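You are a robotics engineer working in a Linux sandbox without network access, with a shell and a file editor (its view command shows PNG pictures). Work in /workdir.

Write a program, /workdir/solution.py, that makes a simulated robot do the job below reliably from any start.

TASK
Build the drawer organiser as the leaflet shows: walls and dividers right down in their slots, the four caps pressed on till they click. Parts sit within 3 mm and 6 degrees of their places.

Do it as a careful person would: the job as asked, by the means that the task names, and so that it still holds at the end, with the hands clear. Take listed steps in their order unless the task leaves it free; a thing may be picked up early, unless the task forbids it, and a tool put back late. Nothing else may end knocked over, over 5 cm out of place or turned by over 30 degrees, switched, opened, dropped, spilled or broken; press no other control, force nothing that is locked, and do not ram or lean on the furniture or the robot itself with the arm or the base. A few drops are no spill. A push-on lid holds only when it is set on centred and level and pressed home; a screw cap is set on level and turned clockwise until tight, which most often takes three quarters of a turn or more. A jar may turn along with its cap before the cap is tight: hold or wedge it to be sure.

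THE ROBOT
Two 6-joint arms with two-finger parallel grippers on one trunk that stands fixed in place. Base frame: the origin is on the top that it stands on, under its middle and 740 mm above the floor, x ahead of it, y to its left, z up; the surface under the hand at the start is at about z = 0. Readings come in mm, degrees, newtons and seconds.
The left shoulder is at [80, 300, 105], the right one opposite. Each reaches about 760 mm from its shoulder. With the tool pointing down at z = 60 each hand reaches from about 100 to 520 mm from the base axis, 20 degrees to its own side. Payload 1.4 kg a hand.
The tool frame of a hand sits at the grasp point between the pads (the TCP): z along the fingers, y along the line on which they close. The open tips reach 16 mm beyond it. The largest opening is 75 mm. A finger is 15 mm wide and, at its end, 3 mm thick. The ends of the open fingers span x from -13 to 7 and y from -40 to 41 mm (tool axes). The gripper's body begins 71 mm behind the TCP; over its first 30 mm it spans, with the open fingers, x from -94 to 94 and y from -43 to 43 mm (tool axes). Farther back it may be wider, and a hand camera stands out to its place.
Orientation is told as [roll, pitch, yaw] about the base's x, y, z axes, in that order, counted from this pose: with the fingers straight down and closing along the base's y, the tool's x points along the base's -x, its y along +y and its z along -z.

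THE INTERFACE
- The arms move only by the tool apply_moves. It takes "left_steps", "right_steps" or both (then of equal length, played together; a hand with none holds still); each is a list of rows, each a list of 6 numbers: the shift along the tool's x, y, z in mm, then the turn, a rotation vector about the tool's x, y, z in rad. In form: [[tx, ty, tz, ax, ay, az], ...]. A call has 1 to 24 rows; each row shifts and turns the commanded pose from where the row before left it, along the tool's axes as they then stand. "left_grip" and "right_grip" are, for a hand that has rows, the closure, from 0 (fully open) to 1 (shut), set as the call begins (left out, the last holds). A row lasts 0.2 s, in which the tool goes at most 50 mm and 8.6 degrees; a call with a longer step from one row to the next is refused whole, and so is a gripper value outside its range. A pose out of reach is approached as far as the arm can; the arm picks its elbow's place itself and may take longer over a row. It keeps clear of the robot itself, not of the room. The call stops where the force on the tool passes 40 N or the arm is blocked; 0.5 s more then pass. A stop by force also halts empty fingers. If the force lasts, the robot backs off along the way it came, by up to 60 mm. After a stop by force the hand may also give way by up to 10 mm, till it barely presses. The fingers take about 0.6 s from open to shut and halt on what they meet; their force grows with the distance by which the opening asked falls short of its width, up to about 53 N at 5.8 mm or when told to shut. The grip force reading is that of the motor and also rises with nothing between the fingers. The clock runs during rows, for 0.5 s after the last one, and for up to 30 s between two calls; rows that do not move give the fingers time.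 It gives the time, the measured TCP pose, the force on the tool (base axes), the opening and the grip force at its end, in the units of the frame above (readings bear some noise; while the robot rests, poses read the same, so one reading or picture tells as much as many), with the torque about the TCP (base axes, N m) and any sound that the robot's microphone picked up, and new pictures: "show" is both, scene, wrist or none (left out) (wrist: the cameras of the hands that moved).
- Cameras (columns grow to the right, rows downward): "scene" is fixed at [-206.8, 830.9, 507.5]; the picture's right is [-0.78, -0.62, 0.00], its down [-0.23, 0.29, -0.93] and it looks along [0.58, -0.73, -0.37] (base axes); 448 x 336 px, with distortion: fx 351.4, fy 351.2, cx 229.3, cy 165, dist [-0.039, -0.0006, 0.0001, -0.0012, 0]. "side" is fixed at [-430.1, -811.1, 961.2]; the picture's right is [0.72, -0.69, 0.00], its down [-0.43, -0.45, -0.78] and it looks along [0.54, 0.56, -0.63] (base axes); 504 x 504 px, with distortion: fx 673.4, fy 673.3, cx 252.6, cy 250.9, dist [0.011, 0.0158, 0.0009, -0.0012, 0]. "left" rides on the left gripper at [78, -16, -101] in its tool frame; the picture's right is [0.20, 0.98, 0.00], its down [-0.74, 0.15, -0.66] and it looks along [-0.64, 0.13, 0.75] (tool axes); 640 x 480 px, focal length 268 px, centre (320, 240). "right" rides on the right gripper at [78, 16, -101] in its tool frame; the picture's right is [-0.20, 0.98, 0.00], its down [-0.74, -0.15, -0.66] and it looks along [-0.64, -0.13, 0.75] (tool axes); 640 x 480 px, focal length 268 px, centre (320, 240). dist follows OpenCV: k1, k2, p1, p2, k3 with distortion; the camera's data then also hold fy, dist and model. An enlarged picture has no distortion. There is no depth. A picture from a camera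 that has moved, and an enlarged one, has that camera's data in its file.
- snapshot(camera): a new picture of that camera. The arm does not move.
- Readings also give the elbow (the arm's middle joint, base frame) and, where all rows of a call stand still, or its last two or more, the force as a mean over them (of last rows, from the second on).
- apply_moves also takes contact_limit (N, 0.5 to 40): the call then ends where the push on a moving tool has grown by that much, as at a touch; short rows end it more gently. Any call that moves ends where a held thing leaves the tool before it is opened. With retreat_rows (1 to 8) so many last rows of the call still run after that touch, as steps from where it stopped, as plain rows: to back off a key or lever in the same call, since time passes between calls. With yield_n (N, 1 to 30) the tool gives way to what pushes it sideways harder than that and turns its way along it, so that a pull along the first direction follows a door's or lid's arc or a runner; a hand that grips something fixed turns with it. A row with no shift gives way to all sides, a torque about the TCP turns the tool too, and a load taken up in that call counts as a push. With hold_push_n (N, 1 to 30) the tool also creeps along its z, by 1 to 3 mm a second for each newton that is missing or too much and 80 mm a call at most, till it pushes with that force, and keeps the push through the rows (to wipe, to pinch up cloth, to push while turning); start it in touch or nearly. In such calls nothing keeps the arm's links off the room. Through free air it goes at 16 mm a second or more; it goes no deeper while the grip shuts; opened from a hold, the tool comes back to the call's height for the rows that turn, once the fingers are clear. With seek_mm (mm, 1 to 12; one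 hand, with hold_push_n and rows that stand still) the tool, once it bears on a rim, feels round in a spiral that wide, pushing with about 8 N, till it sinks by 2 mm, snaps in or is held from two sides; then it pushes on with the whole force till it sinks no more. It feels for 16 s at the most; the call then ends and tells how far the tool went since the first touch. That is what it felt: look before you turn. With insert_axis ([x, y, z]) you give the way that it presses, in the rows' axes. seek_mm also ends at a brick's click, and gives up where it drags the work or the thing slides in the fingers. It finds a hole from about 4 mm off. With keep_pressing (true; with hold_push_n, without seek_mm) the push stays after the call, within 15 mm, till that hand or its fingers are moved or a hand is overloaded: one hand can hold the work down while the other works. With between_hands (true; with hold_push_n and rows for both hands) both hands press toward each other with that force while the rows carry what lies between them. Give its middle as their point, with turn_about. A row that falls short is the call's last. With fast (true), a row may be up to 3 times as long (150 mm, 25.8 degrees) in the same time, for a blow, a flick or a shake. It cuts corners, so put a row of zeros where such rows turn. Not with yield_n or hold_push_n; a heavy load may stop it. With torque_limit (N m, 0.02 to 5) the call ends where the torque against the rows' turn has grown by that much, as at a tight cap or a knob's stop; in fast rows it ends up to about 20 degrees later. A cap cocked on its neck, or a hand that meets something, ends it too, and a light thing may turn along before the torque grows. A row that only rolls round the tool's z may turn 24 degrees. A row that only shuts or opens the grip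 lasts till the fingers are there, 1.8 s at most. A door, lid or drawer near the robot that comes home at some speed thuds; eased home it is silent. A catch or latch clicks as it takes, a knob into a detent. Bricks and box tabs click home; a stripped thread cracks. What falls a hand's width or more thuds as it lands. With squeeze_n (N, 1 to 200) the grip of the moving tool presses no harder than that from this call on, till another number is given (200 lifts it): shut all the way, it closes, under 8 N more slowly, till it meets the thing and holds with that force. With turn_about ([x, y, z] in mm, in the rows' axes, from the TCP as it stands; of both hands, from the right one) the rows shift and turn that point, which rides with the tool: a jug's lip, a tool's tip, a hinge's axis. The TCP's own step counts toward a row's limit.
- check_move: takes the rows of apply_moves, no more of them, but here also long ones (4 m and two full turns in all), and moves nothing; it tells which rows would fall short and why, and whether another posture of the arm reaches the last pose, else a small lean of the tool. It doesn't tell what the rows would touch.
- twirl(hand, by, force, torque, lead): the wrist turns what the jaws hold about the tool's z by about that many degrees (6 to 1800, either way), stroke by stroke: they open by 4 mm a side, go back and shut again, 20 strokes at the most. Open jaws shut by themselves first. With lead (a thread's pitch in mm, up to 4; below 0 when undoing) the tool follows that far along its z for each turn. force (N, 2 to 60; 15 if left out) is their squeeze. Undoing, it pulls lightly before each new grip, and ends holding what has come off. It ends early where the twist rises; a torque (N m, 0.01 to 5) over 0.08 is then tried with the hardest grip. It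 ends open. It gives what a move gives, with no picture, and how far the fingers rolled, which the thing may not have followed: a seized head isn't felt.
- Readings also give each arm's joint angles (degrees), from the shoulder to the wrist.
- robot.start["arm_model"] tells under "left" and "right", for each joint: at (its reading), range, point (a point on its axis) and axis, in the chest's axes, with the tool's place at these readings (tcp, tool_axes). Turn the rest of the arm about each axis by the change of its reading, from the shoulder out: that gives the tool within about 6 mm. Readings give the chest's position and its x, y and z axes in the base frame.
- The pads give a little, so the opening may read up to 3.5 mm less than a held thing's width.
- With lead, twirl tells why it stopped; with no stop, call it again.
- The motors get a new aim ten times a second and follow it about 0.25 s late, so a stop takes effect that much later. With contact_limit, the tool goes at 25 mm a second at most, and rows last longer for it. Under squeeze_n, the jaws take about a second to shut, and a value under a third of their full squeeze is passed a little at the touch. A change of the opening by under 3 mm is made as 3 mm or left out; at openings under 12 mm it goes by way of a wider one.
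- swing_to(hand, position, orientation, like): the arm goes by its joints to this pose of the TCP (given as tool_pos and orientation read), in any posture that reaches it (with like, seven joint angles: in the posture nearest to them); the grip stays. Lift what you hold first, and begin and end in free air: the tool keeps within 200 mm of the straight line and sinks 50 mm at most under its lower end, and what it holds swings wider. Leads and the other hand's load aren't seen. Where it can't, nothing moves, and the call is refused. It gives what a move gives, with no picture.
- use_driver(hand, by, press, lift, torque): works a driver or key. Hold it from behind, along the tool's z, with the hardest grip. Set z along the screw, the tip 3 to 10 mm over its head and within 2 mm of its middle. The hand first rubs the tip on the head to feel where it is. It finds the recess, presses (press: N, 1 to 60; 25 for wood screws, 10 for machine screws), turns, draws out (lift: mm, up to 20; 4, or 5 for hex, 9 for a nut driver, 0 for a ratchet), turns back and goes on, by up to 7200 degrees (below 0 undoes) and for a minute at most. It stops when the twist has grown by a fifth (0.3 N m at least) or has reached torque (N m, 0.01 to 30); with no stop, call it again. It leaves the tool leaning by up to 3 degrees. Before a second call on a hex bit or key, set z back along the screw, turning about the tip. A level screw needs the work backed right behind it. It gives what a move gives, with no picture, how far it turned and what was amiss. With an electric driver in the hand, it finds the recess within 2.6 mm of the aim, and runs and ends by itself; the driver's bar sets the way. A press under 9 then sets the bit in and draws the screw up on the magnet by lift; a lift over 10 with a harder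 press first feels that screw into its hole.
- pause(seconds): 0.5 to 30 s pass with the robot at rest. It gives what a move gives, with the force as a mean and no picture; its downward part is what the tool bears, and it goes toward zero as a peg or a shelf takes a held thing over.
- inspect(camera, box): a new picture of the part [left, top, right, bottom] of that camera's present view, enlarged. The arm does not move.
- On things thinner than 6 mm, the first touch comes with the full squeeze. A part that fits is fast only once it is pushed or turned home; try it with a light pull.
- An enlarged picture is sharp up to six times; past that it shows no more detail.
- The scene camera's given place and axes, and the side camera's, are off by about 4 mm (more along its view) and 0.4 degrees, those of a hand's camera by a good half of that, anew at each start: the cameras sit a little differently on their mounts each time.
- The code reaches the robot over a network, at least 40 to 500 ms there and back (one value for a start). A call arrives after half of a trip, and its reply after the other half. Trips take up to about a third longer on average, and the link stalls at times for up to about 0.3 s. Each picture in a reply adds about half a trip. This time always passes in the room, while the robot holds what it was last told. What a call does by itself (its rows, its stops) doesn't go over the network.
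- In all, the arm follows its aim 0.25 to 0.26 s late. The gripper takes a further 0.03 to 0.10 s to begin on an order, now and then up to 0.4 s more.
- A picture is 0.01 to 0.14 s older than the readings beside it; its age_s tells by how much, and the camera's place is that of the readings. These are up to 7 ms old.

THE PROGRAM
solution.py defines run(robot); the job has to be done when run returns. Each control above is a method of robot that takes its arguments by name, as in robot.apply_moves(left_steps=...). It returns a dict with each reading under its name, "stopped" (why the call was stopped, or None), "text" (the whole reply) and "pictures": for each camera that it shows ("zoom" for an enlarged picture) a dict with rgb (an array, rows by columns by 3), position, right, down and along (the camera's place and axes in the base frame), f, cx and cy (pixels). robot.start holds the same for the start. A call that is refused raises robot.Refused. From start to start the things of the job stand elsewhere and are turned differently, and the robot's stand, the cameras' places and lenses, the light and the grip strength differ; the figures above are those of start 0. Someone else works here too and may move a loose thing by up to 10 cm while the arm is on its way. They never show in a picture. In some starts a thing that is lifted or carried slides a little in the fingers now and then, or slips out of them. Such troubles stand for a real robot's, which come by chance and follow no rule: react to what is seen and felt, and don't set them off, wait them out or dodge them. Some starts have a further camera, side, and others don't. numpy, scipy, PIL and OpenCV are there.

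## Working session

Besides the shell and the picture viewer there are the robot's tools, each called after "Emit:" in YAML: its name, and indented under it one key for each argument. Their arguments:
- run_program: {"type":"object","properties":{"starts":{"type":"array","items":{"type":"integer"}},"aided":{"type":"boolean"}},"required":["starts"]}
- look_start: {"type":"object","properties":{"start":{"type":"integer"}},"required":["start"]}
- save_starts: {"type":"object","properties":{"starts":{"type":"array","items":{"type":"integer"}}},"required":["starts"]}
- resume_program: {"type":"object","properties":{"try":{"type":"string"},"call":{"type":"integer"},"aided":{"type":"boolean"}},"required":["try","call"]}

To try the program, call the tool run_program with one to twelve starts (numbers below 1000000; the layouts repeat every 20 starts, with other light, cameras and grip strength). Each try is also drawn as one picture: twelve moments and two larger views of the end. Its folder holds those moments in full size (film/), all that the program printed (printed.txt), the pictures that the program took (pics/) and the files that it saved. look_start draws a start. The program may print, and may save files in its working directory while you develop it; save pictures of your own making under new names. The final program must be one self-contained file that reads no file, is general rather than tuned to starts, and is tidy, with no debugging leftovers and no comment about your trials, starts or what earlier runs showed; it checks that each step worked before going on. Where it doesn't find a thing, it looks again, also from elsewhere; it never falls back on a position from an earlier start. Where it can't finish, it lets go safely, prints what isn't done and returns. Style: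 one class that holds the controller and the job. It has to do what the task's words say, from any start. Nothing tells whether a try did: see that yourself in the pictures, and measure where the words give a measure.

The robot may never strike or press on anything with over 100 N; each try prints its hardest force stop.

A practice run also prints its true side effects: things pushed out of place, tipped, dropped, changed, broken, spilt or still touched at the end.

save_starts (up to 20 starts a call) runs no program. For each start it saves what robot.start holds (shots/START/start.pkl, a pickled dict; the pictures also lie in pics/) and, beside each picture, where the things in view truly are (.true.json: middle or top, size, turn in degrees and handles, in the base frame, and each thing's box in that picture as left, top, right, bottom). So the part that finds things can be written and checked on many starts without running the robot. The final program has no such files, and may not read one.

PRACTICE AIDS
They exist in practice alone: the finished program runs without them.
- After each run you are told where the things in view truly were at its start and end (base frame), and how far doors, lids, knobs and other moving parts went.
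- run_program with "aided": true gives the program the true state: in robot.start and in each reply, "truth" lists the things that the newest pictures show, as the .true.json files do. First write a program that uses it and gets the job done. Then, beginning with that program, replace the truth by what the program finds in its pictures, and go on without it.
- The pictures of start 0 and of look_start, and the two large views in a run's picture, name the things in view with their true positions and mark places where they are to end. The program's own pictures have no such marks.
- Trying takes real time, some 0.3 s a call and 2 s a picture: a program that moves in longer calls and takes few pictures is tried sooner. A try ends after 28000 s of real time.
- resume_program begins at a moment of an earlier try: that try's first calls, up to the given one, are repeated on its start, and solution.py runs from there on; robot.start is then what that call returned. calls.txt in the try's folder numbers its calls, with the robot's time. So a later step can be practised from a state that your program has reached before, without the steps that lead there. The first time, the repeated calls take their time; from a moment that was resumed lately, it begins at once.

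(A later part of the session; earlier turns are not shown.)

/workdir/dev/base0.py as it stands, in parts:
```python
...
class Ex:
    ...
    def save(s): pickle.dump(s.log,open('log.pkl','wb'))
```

View /workdir/dev/end_048.png

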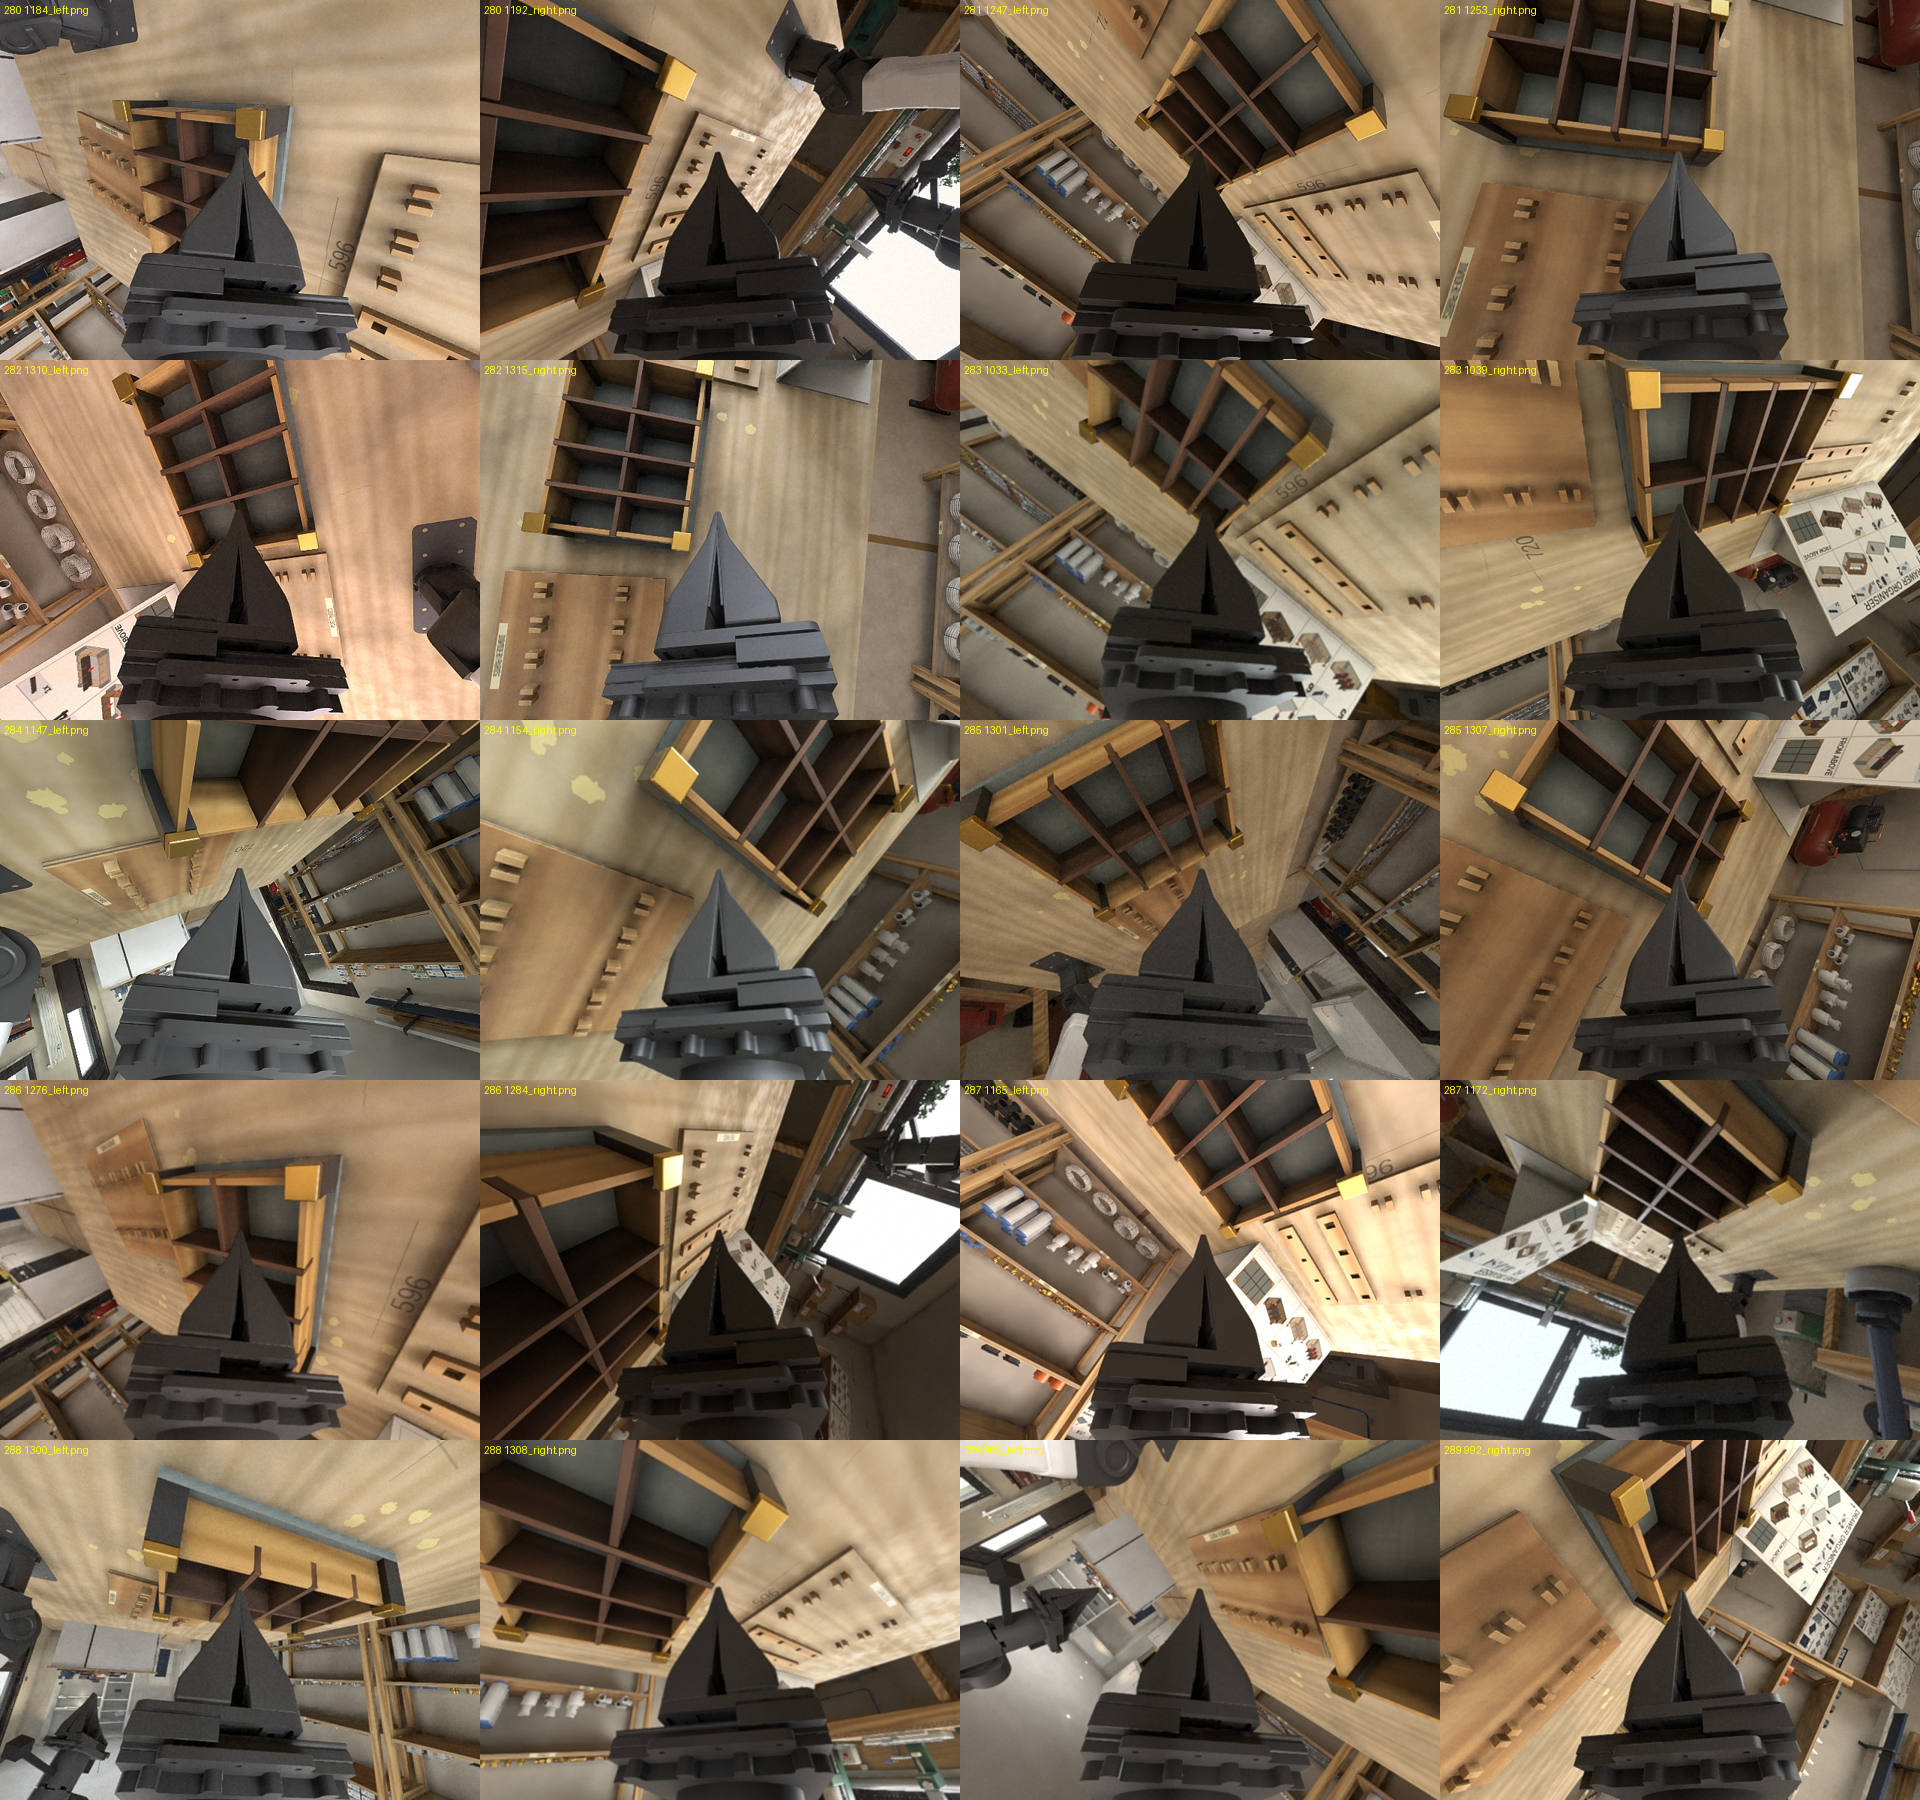

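```bash
cd /workdir
cmp solution.py dev/final_048.py && echo same
```

```text
same
```

Emit:
run_program:
  starts: [290,291,292,293,294,295,296,297,298,299]
  aided: false

```text
start 290: the program ran to its end; ended at 2331 s after 1467 calls; force stops 4, the hardest at 45 N; side effects: none; picture: runs/049_start290/film.png
truly, at the start (base frame, mm): organiser bottom middle [334.0, -109.0, 6.0], turned -169.0 degrees; corner post middle [369.0, 274.0, 21.0], turned -28.0 degrees; corner post middle [430.0, 31.0, 19.0], turned -79.0 degrees; corner post middle [405.0, 174.0, 41.0], turned -90.0 degrees; corner post middle [382.0, 81.0, 41.0], turned 82.0 degrees; long organiser wall middle [248.0, 205.0, 37.0], turned -90.0 degrees; short organiser wall middle [325.0, -311.0, 37.0], turned 0.0 degrees; long organiser wall middle [294.0, 205.0, 37.0], turned -90.0 degrees; short organiser wall middle [325.0, -359.0, 37.0], turned 0.0 degrees; long divider middle [338.0, 205.0, 37.0], turned -90.0 degrees; cross divider middle [325.0, -407.0, 37.0], turned 0.0 degrees; cross divider middle [326.0, -455.0, 37.0], turned 0.0 degrees; cross divider middle [326.0, -503.0, 37.0], turned 0.0 degrees; post cap middle [524.0, 273.0, 9.0], turned -179.0 degrees; post cap middle [382.0, 235.0, 17.0], turned -31.0 degrees; post cap middle [470.0, 174.0, 19.0], turned -90.0 degrees
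truly, at the end (base frame, mm): 
Not done: click of a cap

start 291: the program ran to its end; ended at 2032 s after 1041 calls; force stops 0; side effects: none; picture: runs/049_start291/film.png
truly, at the start (base frame, mm): organiser bottom middle [322.0, -5.0, 6.0], turned 83.0 degrees; corner post middle [405.0, 398.0, 41.0], turned -90.0 degrees; corner post middle [443.0, 154.0, 32.0], turned -71.0 degrees; corner post middle [369.0, 247.0, 25.0], turned -25.0 degrees; corner post middle [371.0, 191.0, 21.0], turned -22.0 degrees; long organiser wall middle [248.0, 305.0, 37.0], turned -90.0 degrees; short organiser wall middle [349.0, -213.0, 37.0], turned -5.0 degrees; long organiser wall middle [294.0, 305.0, 37.0], turned -90.0 degrees; short organiser wall middle [345.0, -261.0, 37.0], turned -5.0 degrees; long divider middle [338.0, 305.0, 37.0], turned -90.0 degrees; cross divider middle [341.0, -309.0, 37.0], turned -5.0 degrees; cross divider middle [337.0, -357.0, 37.0], turned -5.0 degrees; cross divider middle [333.0, -405.0, 37.0], turned -5.0 degrees; post cap middle [470.0, 398.0, 19.0], turned -90.0 degrees; post cap middle [470.0, 336.0, 19.0], turned -90.0 degrees; post cap middle [497.0, 259.0, 18.0], turned 69.0 degrees
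truly, at the end (base frame, mm): organiser bottom middle [322.0, -5.0, 6.0], turned 83.0 degrees; corner post middle [395.0, -139.0, 35.0], turned 83.0 degrees; corner post middle [425.0, 106.0, 35.0], turned 173.0 degrees; corner post middle [251.0, 128.0, 35.0], turned -97.0 degrees; corner post middle [220.0, -117.0, 35.0], turned -7.0 degrees; long organiser wall middle [410.0, -16.0, 40.0], turned 83.0 degrees; short organiser wall middle [308.0, -128.0, 40.0], turned -7.0 degrees; long organiser wall middle [235.0, 5.0, 40.0], turned 83.0 degrees; short organiser wall middle [338.0, 117.0, 40.0], turned -7.0 degrees; long divider middle [322.0, -6.0, 40.0], turned 83.0 degrees; cross divider middle [320.0, -22.0, 40.0], turned -7.0 degrees; cross divider middle [328.0, 40.0, 40.0], turned -7.0 degrees; cross divider middle [314.0, -75.0, 40.0], turned -7.0 degrees; post cap middle [251.0, 128.0, 68.0], turned -97.0 degrees; post cap middle [220.0, -117.0, 68.0], turned 173.0 degrees; post cap middle [395.0, -139.0, 68.0], turned -7.0 degrees
The organiser is built.

start 292: the program ran to its end; ended at 2123 s after 1010 calls; force stops 0; side effects: none; picture: runs/049_start292/film.png
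truly, at the start (base frame, mm): organiser bottom middle [281.0, -25.0, 6.0], turned -173.0 degrees; corner post middle [315.0, 336.0, 41.0], turned -30.0 degrees; corner post middle [379.0, 334.0, 33.0], turned -86.0 degrees; corner post middle [349.0, 274.0, 41.0], turned -87.0 degrees; corner post middle [352.0, 212.0, 41.0], turned -87.0 degrees; long organiser wall middle [191.0, 297.0, 37.0], turned -87.0 degrees; short organiser wall middle [265.0, -203.0, 37.0], turned 1.0 degrees; long organiser wall middle [237.0, 300.0, 37.0], turned -87.0 degrees; short organiser wall middle [266.0, -251.0, 37.0], turned 1.0 degrees; long divider middle [283.0, 302.0, 37.0], turned -87.0 degrees; cross divider middle [267.0, -299.0, 37.0], turned 1.0 degrees; cross divider middle [268.0, -347.0, 37.0], turned 1.0 degrees; cross divider middle [268.0, -395.0, 37.0], turned 1.0 degrees; post cap middle [435.0, 393.0, 18.0], turned 96.0 degrees; post cap middle [411.0, 339.0, 19.0], turned -89.0 degrees; post cap middle [414.0, 278.0, 19.0], turned -87.0 degrees
truly, at the end (base frame, mm): organiser bottom middle [281.0, -25.0, 6.0], turned -173.0 degrees; corner post middle [414.0, -98.0, 35.0], turned 97.0 degrees; corner post middle [170.0, -127.0, 35.0], turned 7.0 degrees; corner post middle [148.0, 48.0, 35.0], turned -83.0 degrees; corner post middle [393.0, 77.0, 35.0], turned -173.0 degrees; long organiser wall middle [271.0, 62.0, 40.0], turned 7.0 degrees; short organiser wall middle [403.0, -11.0, 40.0], turned 97.0 degrees; long organiser wall middle [292.0, -113.0, 40.0], turned 7.0 degrees; short organiser wall middle [159.0, -40.0, 40.0], turned 97.0 degrees; long divider middle [282.0, -26.0, 40.0], turned 7.0 degrees; cross divider middle [327.0, -20.0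, 40.0], turned 97.0 degrees; cross divider middle [265.0, -28.0, 40.0], turned 97.0 degrees; cross divider middle [212.0, -34.0, 40.0], turned 97.0 degrees; post cap middle [414.0, -98.0, 68.0], turned 7.0 degrees; post cap middle [148.0, 48.0, 68.0], turned -83.0 degrees; post cap middle [170.0, -127.0, 68.0], turned 97.0 degrees
The organiser is built.

start 293: the program ran to its end; ended at 1544 s after 1020 calls; force stops 0; side effects: none; picture: runs/049_start293/film.png
truly, at the start (base frame, mm): organiser bottom middle [400.0, 18.0, 6.0], turned 10.0 degrees; corner post middle [361.0, 406.0, 41.0], turned -95.0 degrees; corner post middle [355.0, 344.0, 41.0], turned -95.0 degrees; corner post middle [350.0, 282.0, 41.0], turned -95.0 degrees; corner post middle [368.0, 231.0, 41.0], turned -120.0 degrees; long organiser wall middle [196.0, 327.0, 37.0], turned -95.0 degrees; short organiser wall middle [293.0, -213.0, 37.0], turned 0.0 degrees; long organiser wall middle [242.0, 323.0, 37.0], turned -95.0 degrees; short organiser wall middle [294.0, -261.0, 37.0], turned 0.0 degrees; long divider middle [288.0, 319.0, 37.0], turned -95.0 degrees; cross divider middle [294.0, -309.0, 37.0], turned 0.0 degrees; cross divider middle [294.0, -357.0, 37.0], turned 0.0 degrees; cross divider middle [294.0, -405.0, 37.0], turned 0.0 degrees; post cap middle [401.0, 404.0, 18.0], turned 66.0 degrees; post cap middle [420.0, 338.0, 19.0], turned -95.0 degrees; post cap middle [414.0, 277.0, 19.0], turned -95.0 degrees
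truly, at the end (base frame, mm): organiser bottom middle [400.0, 18.0, 6.0], turned 10.0 degrees; corner post middle [294.0, -89.0, 35.0], turned 10.0 degrees; corner post middle [263.0, 84.0, 35.0], turned -80.0 degrees; corner post middle [506.0, 126.0, 35.0], turned -170.0 degrees; corner post middle [536.0, -48.0, 35.0], turned 100.0 degrees; long organiser wall middle [384.0, 105.0, 40.0], turned -170.0 degrees; short organiser wall middle [521.0, 39.0, 40.0], turned -80.0 degrees; long organiser wall middle [414.0, -68.0, 40.0], turned -170.0 degrees; short organiser wall middle [278.0, -3.0, 40.0], turned 100.0 degrees; long divider middle [399.0, 18.0, 40.0], turned -170.0 degrees; cross divider middle [415.0, 21.0, 40.0], turned -80.0 degrees; cross divider middle [354.0, 10.0, 40.0], turned 100.0 degrees; cross divider middle [468.0, 30.0, 40.0], turned 100.0 degrees; post cap middle [294.0, -89.0, 68.0], turned 10.0 degrees; post cap middle [263.0, 84.0, 68.0], turned -170.0 degrees; post cap middle [506.0, 126.0, 68.0], turned -80.0 degrees
The organiser is built.

start 294: the program ran to its end; ended at 1809 s after 1067 calls; force stops 0; side effects: none; picture: runs/049_start294/film.png
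truly, at the start (base frame, mm): organiser bottom middle [427.0, -179.0, 6.0], turned 0.0 degrees; corner post middle [405.0, 248.0, 41.0], turned -90.0 degrees; corner post middle [571.0, 19.0, 32.0], turned 106.0 degrees; corner post middle [405.0, 124.0, 41.0], turned -90.0 degrees; corner post middle [369.0, 48.0, 37.0], turned -1.0 degrees; long organiser wall middle [248.0, 155.0, 37.0], turned -90.0 degrees; short organiser wall middle [262.0, -355.0, 37.0], turned 11.0 degrees; long organiser wall middle [294.0, 155.0, 37.0], turned -90.0 degrees; short organiser wall middle [271.0, -402.0, 37.0], turned 11.0 degrees; long divider middle [338.0, 155.0, 37.0], turned -90.0 degrees; cross divider middle [281.0, -449.0, 37.0], turned 11.0 degrees; cross divider middle [290.0, -496.0, 37.0], turned 11.0 degrees; cross divider middle [299.0, -543.0, 37.0], turned 11.0 degrees; post cap middle [470.0, 248.0, 19.0], turned -90.0 degrees; post cap middle [470.0, 186.0, 19.0], turned -90.0 degrees; post cap middle [470.0, 124.0, 19.0], turned -90.0 degrees
truly, at the end (base frame, mm): organiser bottom middle [420.0, -157.0, 6.0], turned 6.0 degrees; corner post middle [289.0, -83.0, 35.0], turned -84.0 degrees; corner post middle [552.0, -232.0, 35.0], turned 96.0 degrees; corner post middle [533.0, -57.0, 35.0], turned -174.0 degrees; corner post middle [307.0, -258.0, 35.0], turned 6.0 degrees; long organiser wall middle [411.0, -70.0, 40.0], turned -174.0 degrees; short organiser wall middle [298.0, -171.0, 40.0], turned 96.0 degrees; long organiser wall middle [430.0, -245.0, 40.0], turned -174.0 degrees; short organiser wall middle [543.0, -145.0, 40.0], turned 96.0 degrees; long divider middle [421.0, -158.0, 40.0], turned -174.0 degrees; cross divider middle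 [437.0, -156.0, 40.0], turned 96.0 degrees; cross divider middle [375.0, -162.0, 40.0], turned 96.0 degrees; cross divider middle [491.0, -151.0, 40.0], turned 96.0 degrees; post cap middle [289.0, -83.0, 68.0], turned -174.0 degrees; post cap middle [552.0, -232.0, 68.0], turned 5.0 degrees; post cap middle [533.0, -57.0, 68.0], turned -174.0 degrees
The organiser is built.

start 295: the program ran to its end; ended at 2329 s after 1250 calls; force stops 0; side effects: none; picture: runs/049_start295/film.png
truly, at the start (base frame, mm): organiser bottom middle [326.0, -23.0, 6.0], turned 174.0 degrees; corner post middle [405.0, 348.0, 41.0], turned -90.0 degrees; corner post middle [405.0, 286.0, 41.0], turned -90.0 degrees; corner post middle [381.0, 208.0, 41.0], turned 127.0 degrees; corner post middle [442.0, 137.0, 41.0], turned -105.0 degrees; long organiser wall middle [248.0, 255.0, 37.0], turned -90.0 degrees; short organiser wall middle [356.0, -255.0, 37.0], turned 1.0 degrees; long organiser wall middle [294.0, 255.0, 37.0], turned -90.0 degrees; short organiser wall middle [357.0, -303.0, 37.0], turned 1.0 degrees; long divider middle [340.0, 255.0, 37.0], turned -90.0 degrees; cross divider middle [359.0, -351.0, 37.0], turned 1.0 degrees; cross divider middle [360.0, -399.0, 37.0], turned 1.0 degrees; cross divider middle [361.0, -447.0, 37.0], turned 1.0 degrees; post cap middle [470.0, 348.0, 19.0], turned -90.0 degrees; post cap middle [470.0, 286.0, 19.0], turned -90.0 degrees; post cap middle [493.0, 193.0, 17.0], turned -90.0 degrees
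truly, at the end (base frame, mm): organiser bottom middle [326.0, -23.0, 6.0], turned 174.0 degrees; corner post middle [440.0, -124.0, 35.0], turned 84.0 degrees; corner post middle [195.0, -98.0, 35.0], turned -6.0 degrees; corner post middle [458.0, 51.0, 35.0], turned 174.0 degrees; corner post middle [213.0, 77.0, 35.0], turned -96.0 degrees; long organiser wall middle [335.0, 65.0, 40.0], turned -6.0 degrees; short organiser wall middle [449.0, -36.0, 40.0], turned 84.0 degrees; long organiser wall middle [317.0, -111.0, 40.0], turned -6.0 degrees; short organiser wall middle [204.0, -10.0, 40.0], turned 84.0 degrees; long divider middle [326.0, -23.0, 40.0], turned -6.0 degrees; cross divider middle [372.0, -28.0, 40.0], turned 84.0 degrees; cross divider middle [310.0, -22.0, 40.0], turned 84.0 degrees; cross divider middle [256.0, -15.0, 40.0], turned 84.0 degrees; post cap middle [195.0, -98.0, 68.0], turned -96.0 degrees; post cap middle [440.0, -124.0, 68.0], turned -96.0 degrees; post cap middle [458.0, 51.0, 68.0], turned 175.0 degrees
The organiser is built.

start 296: the program ran to its end; ended at 1898 s after 1072 calls; force stops 0; side effects: none; picture: runs/049_start296/film.png
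truly, at the start (base frame, mm): organiser bottom middle [339.0, -3.0, 6.0], turned -84.0 degrees; corner post middle [429.0, 404.0, 41.0], turned 19.0 degrees; corner post middle [405.0, 336.0, 41.0], turned -90.0 degrees; corner post middle [448.0, 140.0, 12.0], turned 46.0 degrees; corner post middle [369.0, 241.0, 21.0], turned 16.0 degrees; long organiser wall middle [248.0, 305.0, 37.0], turned -90.0 degrees; short organiser wall middle [265.0, -206.0, 37.0], turned 7.0 degrees; long organiser wall middle [294.0, 305.0, 37.0], turned -90.0 degrees; short organiser wall middle [270.0, -254.0, 37.0], turned 7.0 degrees; long divider middle [338.0, 305.0, 37.0], turned -90.0 degrees; cross divider middle [276.0, -301.0, 37.0], turned 7.0 degrees; cross divider middle [281.0, -349.0, 37.0], turned 7.0 degrees; cross divider middle [287.0, -397.0, 37.0], turned 7.0 degrees; post cap middle [500.0, 398.0, 18.0], turned -64.0 degrees; post cap middle [503.0, 343.0, 18.0], turned -54.0 degrees; post cap middle [495.0, 203.0, 18.0], turned -116.0 degrees
truly, at the end (base frame, mm): organiser bottom middle [339.0, -3.0, 6.0], turned -84.0 degrees; corner post middle [415.0, 128.0, 35.0], turned -174.0 degrees; corner post middle [440.0, -117.0, 35.0], turned 96.0 degrees; corner post middle [240.0, 110.0, 35.0], turned -84.0 degrees; corner post middle [264.0, -135.0, 35.0], turned 6.0 degrees; long organiser wall middle [427.0, 6.0, 40.0], turned 96.0 degrees; short organiser wall middle [327.0, 119.0, 40.0], turned 6.0 degrees; long organiser wall middle [252.0, -12.0, 40.0], turned 96.0 degrees; short organiser wall middle [352.0, -126.0, 40.0], turned 6.0 degrees; long divider middle [340.0, -4.0, 40.0], turned 96.0 degrees; cross divider middle [335.0, 42.0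, 40.0], turned 6.0 degrees; cross divider middle [341.0, -19.0, 40.0], turned 6.0 degrees; cross divider middle [347.0, -73.0, 40.0], turned 6.0 degrees; post cap middle [440.0, -117.0, 68.0], turned -174.0 degrees; post cap middle [264.0, -135.0, 68.0], turned -174.0 degrees; post cap middle [415.0, 128.0, 68.0], turned -84.0 degrees
The organiser is built.

start 297: the program ran to its end; ended at 2061 s after 1184 calls; force stops 0; side effects: none; picture: runs/049_start297/film.png
truly, at the start (base frame, mm): organiser bottom middle [437.0, 53.0, 6.0], turned 177.0 degrees; corner post middle [466.0, 458.0, 30.0], turned -91.0 degrees; corner post middle [516.0, 203.0, 32.0], turned 68.0 degrees; corner post middle [405.0, 324.0, 41.0], turned -90.0 degrees; corner post middle [371.0, 193.0, 12.0], turned -56.0 degrees; long organiser wall middle [248.0, 355.0, 37.0], turned -90.0 degrees; short organiser wall middle [329.0, -163.0, 37.0], turned 11.0 degrees; long organiser wall middle [294.0, 355.0, 37.0], turned -90.0 degrees; short organiser wall middle [338.0, -211.0, 37.0], turned 11.0 degrees; long divider middle [340.0, 355.0, 37.0], turned -90.0 degrees; cross divider middle [346.0, -258.0, 37.0], turned 11.0 degrees; cross divider middle [355.0, -305.0, 37.0], turned 11.0 degrees; cross divider middle [364.0, -352.0, 37.0], turned 11.0 degrees; post cap middle [378.0, 449.0, 18.0], turned -76.0 degrees; post cap middle [430.0, 395.0, 17.0], turned 106.0 degrees; post cap middle [470.0, 324.0, 19.0], turned -90.0 degrees
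truly, at the end (base frame, mm): organiser bottom middle [434.0, 53.0, 6.0], turned 177.0 degrees; corner post middle [316.0, 148.0, 35.0], turned -93.0 degrees; corner post middle [552.0, -43.0, 35.0], turned 87.0 degrees; corner post middle [562.0, 133.0, 35.0], turned 178.0 degrees; corner post middle [306.0, -28.0, 35.0], turned -3.0 degrees; long organiser wall middle [428.0, -35.0, 40.0], turned 176.0 degrees; short organiser wall middle [557.0, 45.0, 40.0], turned 86.0 degrees; long organiser wall middle [439.0, 140.0, 40.0], turned 177.0 degrees; short organiser wall middle [311.0, 60.0, 40.0], turned 87.0 degrees; long divider middle [434.0, 52.0, 40.0], turned 176.0 degrees; cross divider middle [503.0, 48.0, 40.0], turned 86.0 degrees; cross divider middle [450.0, 51.0, 40.0], turned 87.0 degrees; cross divider middle [388.0, 55.0, 40.0], turned 87.0 degrees; post cap middle [306.0, -28.0, 68.0], turned 86.0 degrees; post cap middle [552.0, -43.0, 68.0], turned 87.0 degrees; post cap middle [562.0, 133.0, 68.0], turned -92.0 degrees
The organiser is built.

start 298: the program ran to its end; ended at 2147 s after 1253 calls; force stops 0; side effects: none; picture: runs/049_start298/film.png
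truly, at the start (base frame, mm): organiser bottom middle [443.0, -26.0, 6.0], turned -179.0 degrees; corner post middle [443.0, 407.0, 41.0], turned -141.0 degrees; corner post middle [514.0, 143.0, 32.0], turned 84.0 degrees; corner post middle [452.0, 153.0, 12.0], turned 91.0 degrees; corner post middle [379.0, 217.0, 41.0], turned 92.0 degrees; long organiser wall middle [248.0, 305.0, 37.0], turned -90.0 degrees; short organiser wall middle [361.0, -200.0, 37.0], turned -8.0 degrees; long organiser wall middle [294.0, 305.0, 37.0], turned -90.0 degrees; short organiser wall middle [355.0, -247.0, 37.0], turned -8.0 degrees; long divider middle [340.0, 305.0, 37.0], turned -90.0 degrees; cross divider middle [348.0, -295.0, 37.0], turned -8.0 degrees; cross divider middle [342.0, -342.0, 37.0], turned -8.0 degrees; cross divider middle [335.0, -390.0, 37.0], turned -8.0 degrees; post cap middle [493.0, 408.0, 17.0], turned -2.0 degrees; post cap middle [446.0, 341.0, 17.0], turned 12.0 degrees; post cap middle [521.0, 299.0, 14.0], turned -93.0 degrees
truly, at the end (base frame, mm): organiser bottom middle [431.0, -28.0, 6.0], turned -179.0 degrees; corner post middle [306.0, 57.0, 35.0], turned -89.0 degrees; corner post middle [552.0, 63.0, 35.0], turned -179.0 degrees; corner post middle [311.0, -119.0, 35.0], turned 2.0 degrees; corner post middle [557.0, -113.0, 35.0], turned 92.0 degrees; long organiser wall middle [430.0, 60.0, 40.0], turned -179.0 degrees; short organiser wall middle [555.0, -25.0, 40.0], turned -88.0 degrees; long organiser wall middle [434.0, -116.0, 40.0], turned -178.0 degrees; short organiser wall middle [308.0, -30.0, 40.0], turned 92.0 degrees; long divider middle [432.0, -28.0, 40.0], turned -179.0 degrees; cross divider middle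 [502.0, -26.0, 40.0], turned 91.0 degrees; cross divider middle [448.0, -27.0, 40.0], turned 91.0 degrees; cross divider middle [386.0, -29.0, 40.0], turned 91.0 degrees; post cap middle [311.0, -119.0, 68.0], turned 2.0 degrees; post cap middle [557.0, -113.0, 68.0], turned 1.0 degrees; post cap middle [306.0, 57.0, 68.0], turned -89.0 degrees
The organiser is built.

start 299: the program ran to its end; ended at 2223 s after 1379 calls; force stops 0; side effects: none; picture: runs/049_start299/film.png
truly, at the start (base frame, mm): organiser bottom middle [403.0, 51.0, 6.0], turned 170.0 degrees; corner post middle [439.0, 447.0, 33.0], turned 179.0 degrees; corner post middle [593.0, 212.0, 32.0], turned -44.0 degrees; corner post middle [439.0, 241.0, 30.0], turned 51.0 degrees; corner post middle [466.0, 189.0, 12.0], turned -165.0 degrees; long organiser wall middle [248.0, 355.0, 37.0], turned -90.0 degrees; short organiser wall middle [318.0, -149.0, 37.0], turned 5.0 degrees; long organiser wall middle [294.0, 355.0, 37.0], turned -90.0 degrees; short organiser wall middle [322.0, -197.0, 37.0], turned 5.0 degrees; long divider middle [340.0, 355.0, 37.0], turned -90.0 degrees; cross divider middle [326.0, -245.0, 37.0], turned 5.0 degrees; cross divider middle [330.0, -292.0, 37.0], turned 5.0 degrees; cross divider middle [335.0, -340.0, 37.0], turned 5.0 degrees; post cap middle [471.0, 448.0, 19.0], turned -91.0 degrees; post cap middle [470.0, 386.0, 19.0], turned -90.0 degrees; post cap middle [470.0, 324.0, 19.0], turned -90.0 degrees
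truly, at the end (base frame, mm): organiser bottom middle [403.0, 51.0, 6.0], turned 170.0 degrees; corner post middle [296.0, 158.0, 35.0], turned -99.0 degrees; corner post middle [509.0, -57.0, 35.0], turned 80.0 degrees; corner post middle [539.0, 117.0, 35.0], turned 171.0 degrees; corner post middle [267.0, -16.0, 35.0], turned -10.0 degrees; long organiser wall middle [388.0, -36.0, 40.0], turned 171.0 degrees; short organiser wall middle [524.0, 30.0, 40.0], turned 80.0 degrees; long organiser wall middle [417.0, 137.0, 40.0], turned 170.0 degrees; short organiser wall middle [281.0, 71.0, 40.0], turned 80.0 degrees; long divider middle [402.0, 50.0, 40.0], turned 170.0 degrees; cross divider middle [471.0, 38.0, 40.0], turned 80.0 degrees; cross divider middle [418.0, 47.0, 40.0], turned 81.0 degrees; cross divider middle [357.0, 58.0, 40.0], turned 81.0 degrees; post cap middle [296.0, 158.0, 68.0], turned 81.0 degrees; post cap middle [267.0, -16.0, 68.0], turned 171.0 degrees; post cap middle [539.0, 117.0, 68.0], turned -99.0 degrees
The organiser is built.
```

View /workdir/runs/049_start290/film.png

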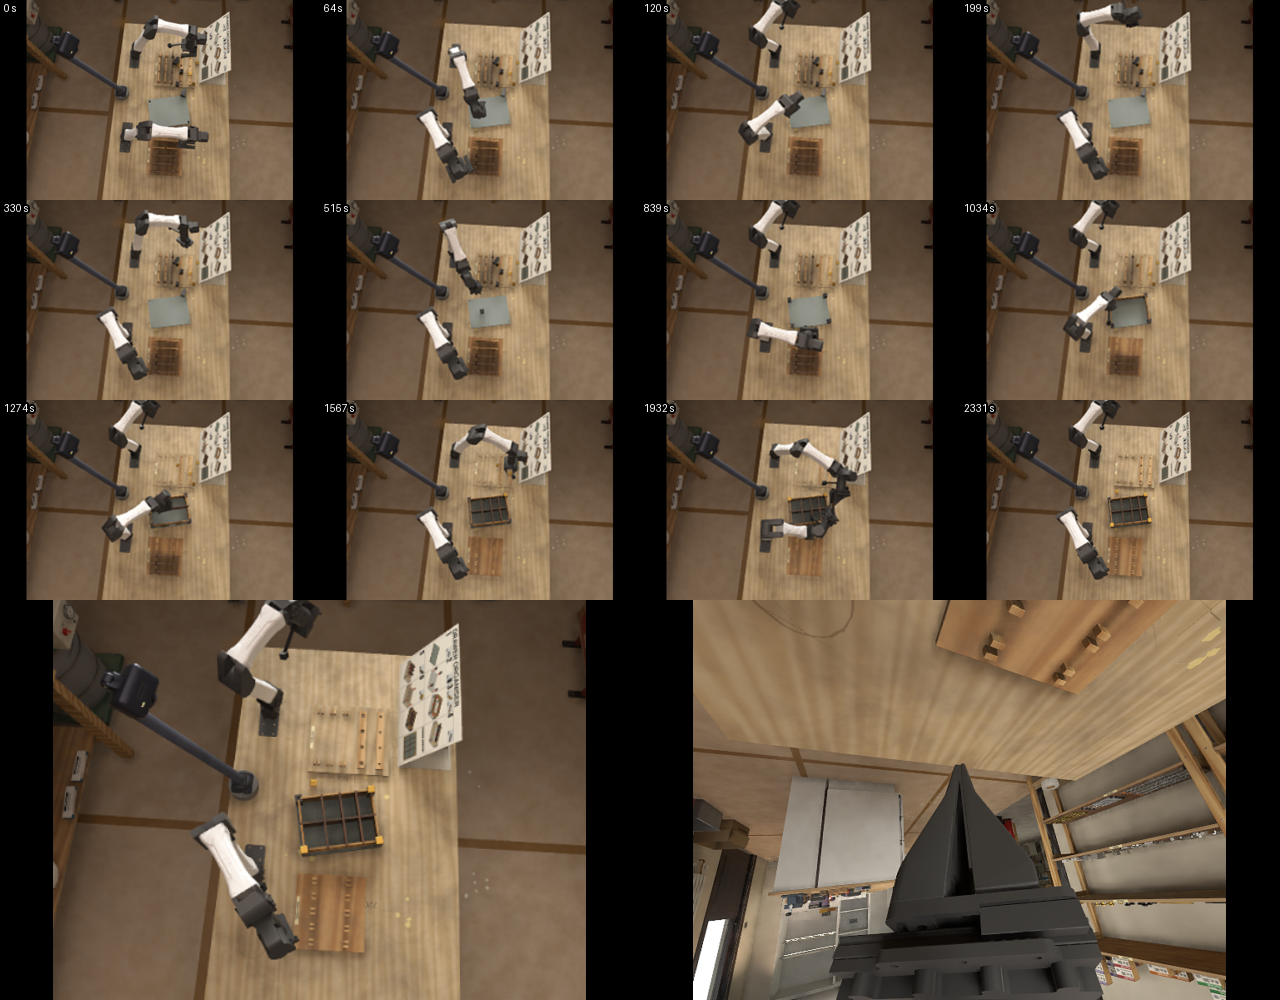

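```bash
cd /workdir/runs/049_start290; cat printed.txt; grep -n -i "stop\|force\|refus" calls.txt | head -20; tail -260 calls.txt | awk '{printf "%s:%s:%s ", $1, int($2), substr($4,1,5)}'; echo; ls pics | grep png | sort -n | tail -70 | tr '\n' ' '; grep -n "def push_home" -A48 /workdir/solution.py
```

```text
Not done: click of a cap
1208:1877:apply 1209:1878:apply 1210:1879:apply 1211:1880:apply 1212:1882:apply 1213:1885:check 1214:1890:apply 1215:1892:apply 1216:1893:check 1217:1897:apply 1218:1897:inspe 1219:1899:apply 1220:1900:apply 1221:1901:apply 1222:1903:apply 1223:1905:apply 1224:1908:check 1225:1913:apply 1226:1913:inspe 1227:1914:check 1228:1918:apply 1229:1918:inspe 1230:1918:inspe 1231:1919:check 1232:1924:apply 1233:1924:inspe 1234:1925:inspe 1235:1926:apply 1236:1927:apply 1237:1929:apply 1238:1930:apply 1239:1930:check 1240:1932:apply 1241:1934:apply 1242:1934:check 1243:1940:apply 1244:1941:apply 1245:1941:check 1246:1947:apply 1247:1948:apply 1248:1948:check 1249:1954:apply 1250:1954:snaps 1251:1954:snaps 1252:1955:inspe 1253:1955:inspe 1254:1956:apply 1255:1957:apply 1256:1959:apply 1257:1960:apply 1258:1961:apply 1259:1962:apply 1260:1962:apply 1261:1963:apply 1262:1965:apply 1263:1966:apply 1264:1966:check 1265:1968:apply 1266:1970:apply 1267:1972:apply 1268:1972:check 1269:1978:apply 1270:1978:check 1271:1983:apply 1272:1983:snaps 1273:1984:apply 1274:1985:apply 1275:1986:apply 1276:1988:apply 1277:1989:apply 1278:1991:apply 1279:1991:check 1280:1997:apply 1281:2000:apply 1282:2000:check 1283:2006:apply 1284:2007:apply 1285:2007:snaps 1286:2007:check 1287:2013:apply 1288:2014:apply 1289:2014:check 1290:2020:apply 1291:2020:snaps 1292:2022:check 1293:2028:apply 1294:2028:check 1295:2033:apply 1296:2035:apply 1297:2035:snaps 1298:2036:inspe 1299:2036:check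 1300:2041:apply 1301:2043:apply 1302:2043:check 1303:2048:apply 1304:2048:snaps 1305:2048:inspe 1306:2049:check 1307:2055:apply 1308:2056:apply 1309:2056:snaps 1310:2057:apply 1311:2058:apply 1312:2059:apply 1313:2060:apply 1314:2061:apply 1315:2062:apply 1316:2063:apply 1317:2064:apply 1318:2066:apply 1319:2067:apply 1320:2068:apply 1321:2069:apply 1322:2071:apply 1323:2071:check 1324:2076:apply 1325:2078:apply 1326:2078:check 1327:2084:apply 1328:2086:apply 1329:2086:snaps 1330:2087:inspe 1331:2087:check 1332:2092:apply 1333:2095:apply 1334:2095:check 1335:2098:apply 1336:2098:snaps 1337:2099:inspe 1338:2099:check 1339:2103:apply 1340:2103:check 1341:2108:apply 1342:2109:apply 1343:2109:snaps 1344:2110:check 1345:2115:apply 1346:2116:apply 1347:2116:check 1348:2120:apply 1349:2120:snaps 1350:2123:check 1351:2127:apply 1352:2127:check 1353:2133:apply 1354:2134:apply 1355:2134:snaps 1356:2135:inspe 1357:2135:check 1358:2141:apply 1359:2142:apply 1360:2142:check 1361:2148:apply 1362:2148:apply 1363:2149:snaps 1364:2149:inspe 1365:2150:check 1366:2155:apply 1367:2156:apply 1368:2156:check 1369:2161:apply 1370:2163:apply 1371:2163:snaps 1372:2163:inspe 1373:2164:check 1374:2169:apply 1375:2171:apply 1376:2171:check 1377:2176:apply 1378:2177:apply 1379:2177:snaps 1380:2178:inspe 1381:2179:check 1382:2182:apply 1383:2182:snaps 1384:2183:apply 1385:2184:apply 1386:2185:apply 1387:2186:apply 1388:2187:apply 1389:2188:apply 1390:2189:apply 1391:2191:apply 1392:2192:apply 1393:2193:apply 1394:2194:apply 1395:2195:apply 1396:2197:apply 1397:2197:check 1398:2202:apply 1399:2205:apply 1400:2205:check 1401:2210:apply 1402:2212:apply 1403:2212:snaps 1404:2212:check 1405:2218:apply 1406:2219:apply 1407:2219:check 1408:2225:apply 1409:2225:snaps 1410:2227:check 1411:2233:apply 1412:2233:check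 1413:2238:apply 1414:2240:apply 1415:2241:snaps 1416:2241:inspe 1417:2241:check 1418:2247:apply 1419:2249:apply 1420:2249:check 1421:2254:apply 1422:2254:snaps 1423:2255:inspe 1424:2256:check 1425:2261:apply 1426:2261:snaps 1427:2262:apply 1428:2263:apply 1429:2264:apply 1430:2264:apply 1431:2265:apply 1432:2267:apply 1433:2268:apply 1434:2270:apply 1435:2271:apply 1436:2271:apply 1437:2273:apply 1438:2274:apply 1439:2275:check 1440:2280:apply 1441:2282:apply 1442:2282:check 1443:2288:apply 1444:2290:apply 1445:2290:snaps 1446:2290:inspe 1447:2291:check 1448:2296:apply 1449:2298:apply 1450:2298:check 1451:2301:apply 1452:2301:snaps 1453:2302:inspe 1454:2302:check 1455:2305:apply 1456:2305:check 1457:2311:apply 1458:2312:apply 1459:2312:snaps 1460:2313:check 1461:2318:apply 1462:2320:apply 1463:2320:check 1464:2324:apply 1465:2324:snaps 1466:2327:check 1467:2331:apply 
1069_left.png 1070_right.png 1071_zoom.png 1072_zoom.png 1087_right.png 1097_zoom.png 1105_zoom.png 1109_zoom.png 1110_zoom.png 1116_zoom.png 1120_zoom.png 1121_zoom.png 1199_left.png 1200_right.png 1201_zoom.png 1202_zoom.png 1215_left.png 1216_right.png 1217_zoom.png 1218_zoom.png 1232_right.png 1253_left.png 1259_right.png 1263_right.png 1282_zoom.png 1290_zoom.png 1293_zoom.png 1294_zoom.png 1297_zoom.png 1298_zoom.png 1315_left.png 1316_right.png 1317_zoom.png 1318_zoom.png 1337_right.png 1350_left.png 1356_right.png 1363_left.png 1364_zoom.png 1370_right.png 1371_zoom.png 1375_right.png 1395_left.png 1396_zoom.png 1402_right.png 1403_zoom.png 1409_left.png 1415_right.png 1421_left.png 1422_zoom.png 1430_right.png 1431_zoom.png 1438_left.png 1439_zoom.png 1446_right.png 1447_zoom.png 1450_right.png 1470_left.png 1476_right.png 1482_left.png 1483_zoom.png 1489_right.png 1490_zoom.png 1493_right.png 1513_left.png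 1514_zoom.png 1520_right.png 1521_zoom.png 1527_left.png 1533_right.png 2133:    def push_home(self, part, spot, forces):
2134-        """Presses on a spot of a placed part, harder and harder until it clicks."""
2135-        before, snaps = self.bottom(), self.snaps
2136-        part.pushes += 1
2137-        reach = self.hover_over(carry(before @ part.place, spot[None])[0])
2138-        if reach is None:
2139-            return
2140-        hand, goal, point = reach
2141-        self.follow_bottom(hand)
2142-        goal = self.bottom() @ inverse(before) @ goal
2143-        if self.line(hand, shift(z=4) @ goal, pace=5):
2144-            self.settle(hand, shift(z=4) @ goal, point[None], 1, 2)
2145-            self.press(hand, [(goal, 3, 3)], point)
2146-            for force in forces:
2147-                if self.snaps > snaps or not self.press(hand, [(goal, force, 4 if force < 30 else 1)], point):
2148-                    break
2149-            self.press(hand, [(goal, 0, 4)], point)
2150-        self.line(hand, shift(z=25) @ goal, pace=6)
2151-        part.clicked |= self.snaps > snaps
2152-
2153-    def press_cap(self, cap):
2154-        self.push_home(cap, np.r_[2 * DITHER[cap.pushes], 10], (18, 27, 36, 44))
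2155-
2156-    def free_ways(self, shape, T, room, longest):
2157-        """Random ways along which a thing can slide without meeting anything."""
2158-        draw, spheres = self.random.uniform, dots(shape)
2159-        ways = (turn("z", draw(0, 360, 900)) @ shift(15 * (longest / 15) ** draw(0, 1, 900)))[:, :3, 3]
2160-        least = min(clearance(room, shift(z=3) @ T[None], spheres, False)[0] - 1, 2)
2161-        for share in np.linspace(1, 0, int(longest / 12), endpoint=False):
2162-            poses = pose(position=share * ways + [0, 0, 3]) @ T
2163-            ways = ways[clearance(room, poses, spheres, False, 3) > least]
2164-        return ways[:70]
2165-
2166-    def slide(self, shape, T, way, room):
2167-        """Pushes a thing along from behind; returns the way that it seems to have gone, or None if
2168-        no hand could get at it."""
2169-        middle, ahead = middle_of(shape, T), way / norm(way)
2170-        middle[2] = min(middle[2], carry(T, shape.points)[:, 2].min() + 8)
2171-        behind = middle - np.outer(np.arange(220), ahead)
2172-        gaps = gaps_at(make_room([(shape, T)]), behind)
2173-        touch, start = (behind[np.flatnonzero(gaps < gap).max(initial=0)] for gap in (3, 13))
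2174-        reach = self.hover_over(start - [0, 0, 3], touch - start + way, room)
2175-        if reach is None:
2176-            return None
2177-        hand, goal, point = reach[0], shift(z=3) @ reach[1], reach[2][None]
2178-        length, asked, gone = norm(touch - start + way), 0, 0
2179-        if self.line(hand, goal, pace=5):
2180-            self.settle(hand, goal, point, 2, 1)
2181-            # The harder the thing resists, the farther the fingers trail their command.
```

```bash
cd /workdir/runs/049_start290; cat > /workdir/dev/mont.py <<'EOF'
import sys, glob, os
from PIL import Image, ImageDraw
d, lo, hi = sys.argv[1], int(sys.argv[2]), int(sys.argv[3])
kind = sys.argv[4] if len(sys.argv) > 4 else ''
fs = sorted(glob.glob(d + '/pics/*.png'), key=lambda f: int(os.path.basename(f).split('_')[0]))
fs = [f for f in fs if lo <= int(os.path.basename(f).split('_')[0]) <= hi and kind in os.path.basename(f)]
W, H, cols = 400, 300, 4
out = Image.new('RGB', (cols * W, (len(fs) + cols - 1) // cols * H))
for k, f in enumerate(fs):
    im = Image.open(f).convert('RGB'); im.thumbnail((W, H))
    ImageDraw.Draw(im).text((4, 4), os.path.basename(f), fill=(255, 255, 0))
    out.paste(im, ((k % cols) * W, (k // cols) * H))
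out.save('/workdir/dev/mont.png'); print(out.size, len(fs))
EOF
python3 /workdir/dev/mont.py . 1097 1337; cp /workdir/dev/mont.png /workdir/dev/mont_a.png;  python3 /workdir/dev/mont.py . 1350 1415
```

```text
(1600, 2400) 30
(1600, 1200) 13
```

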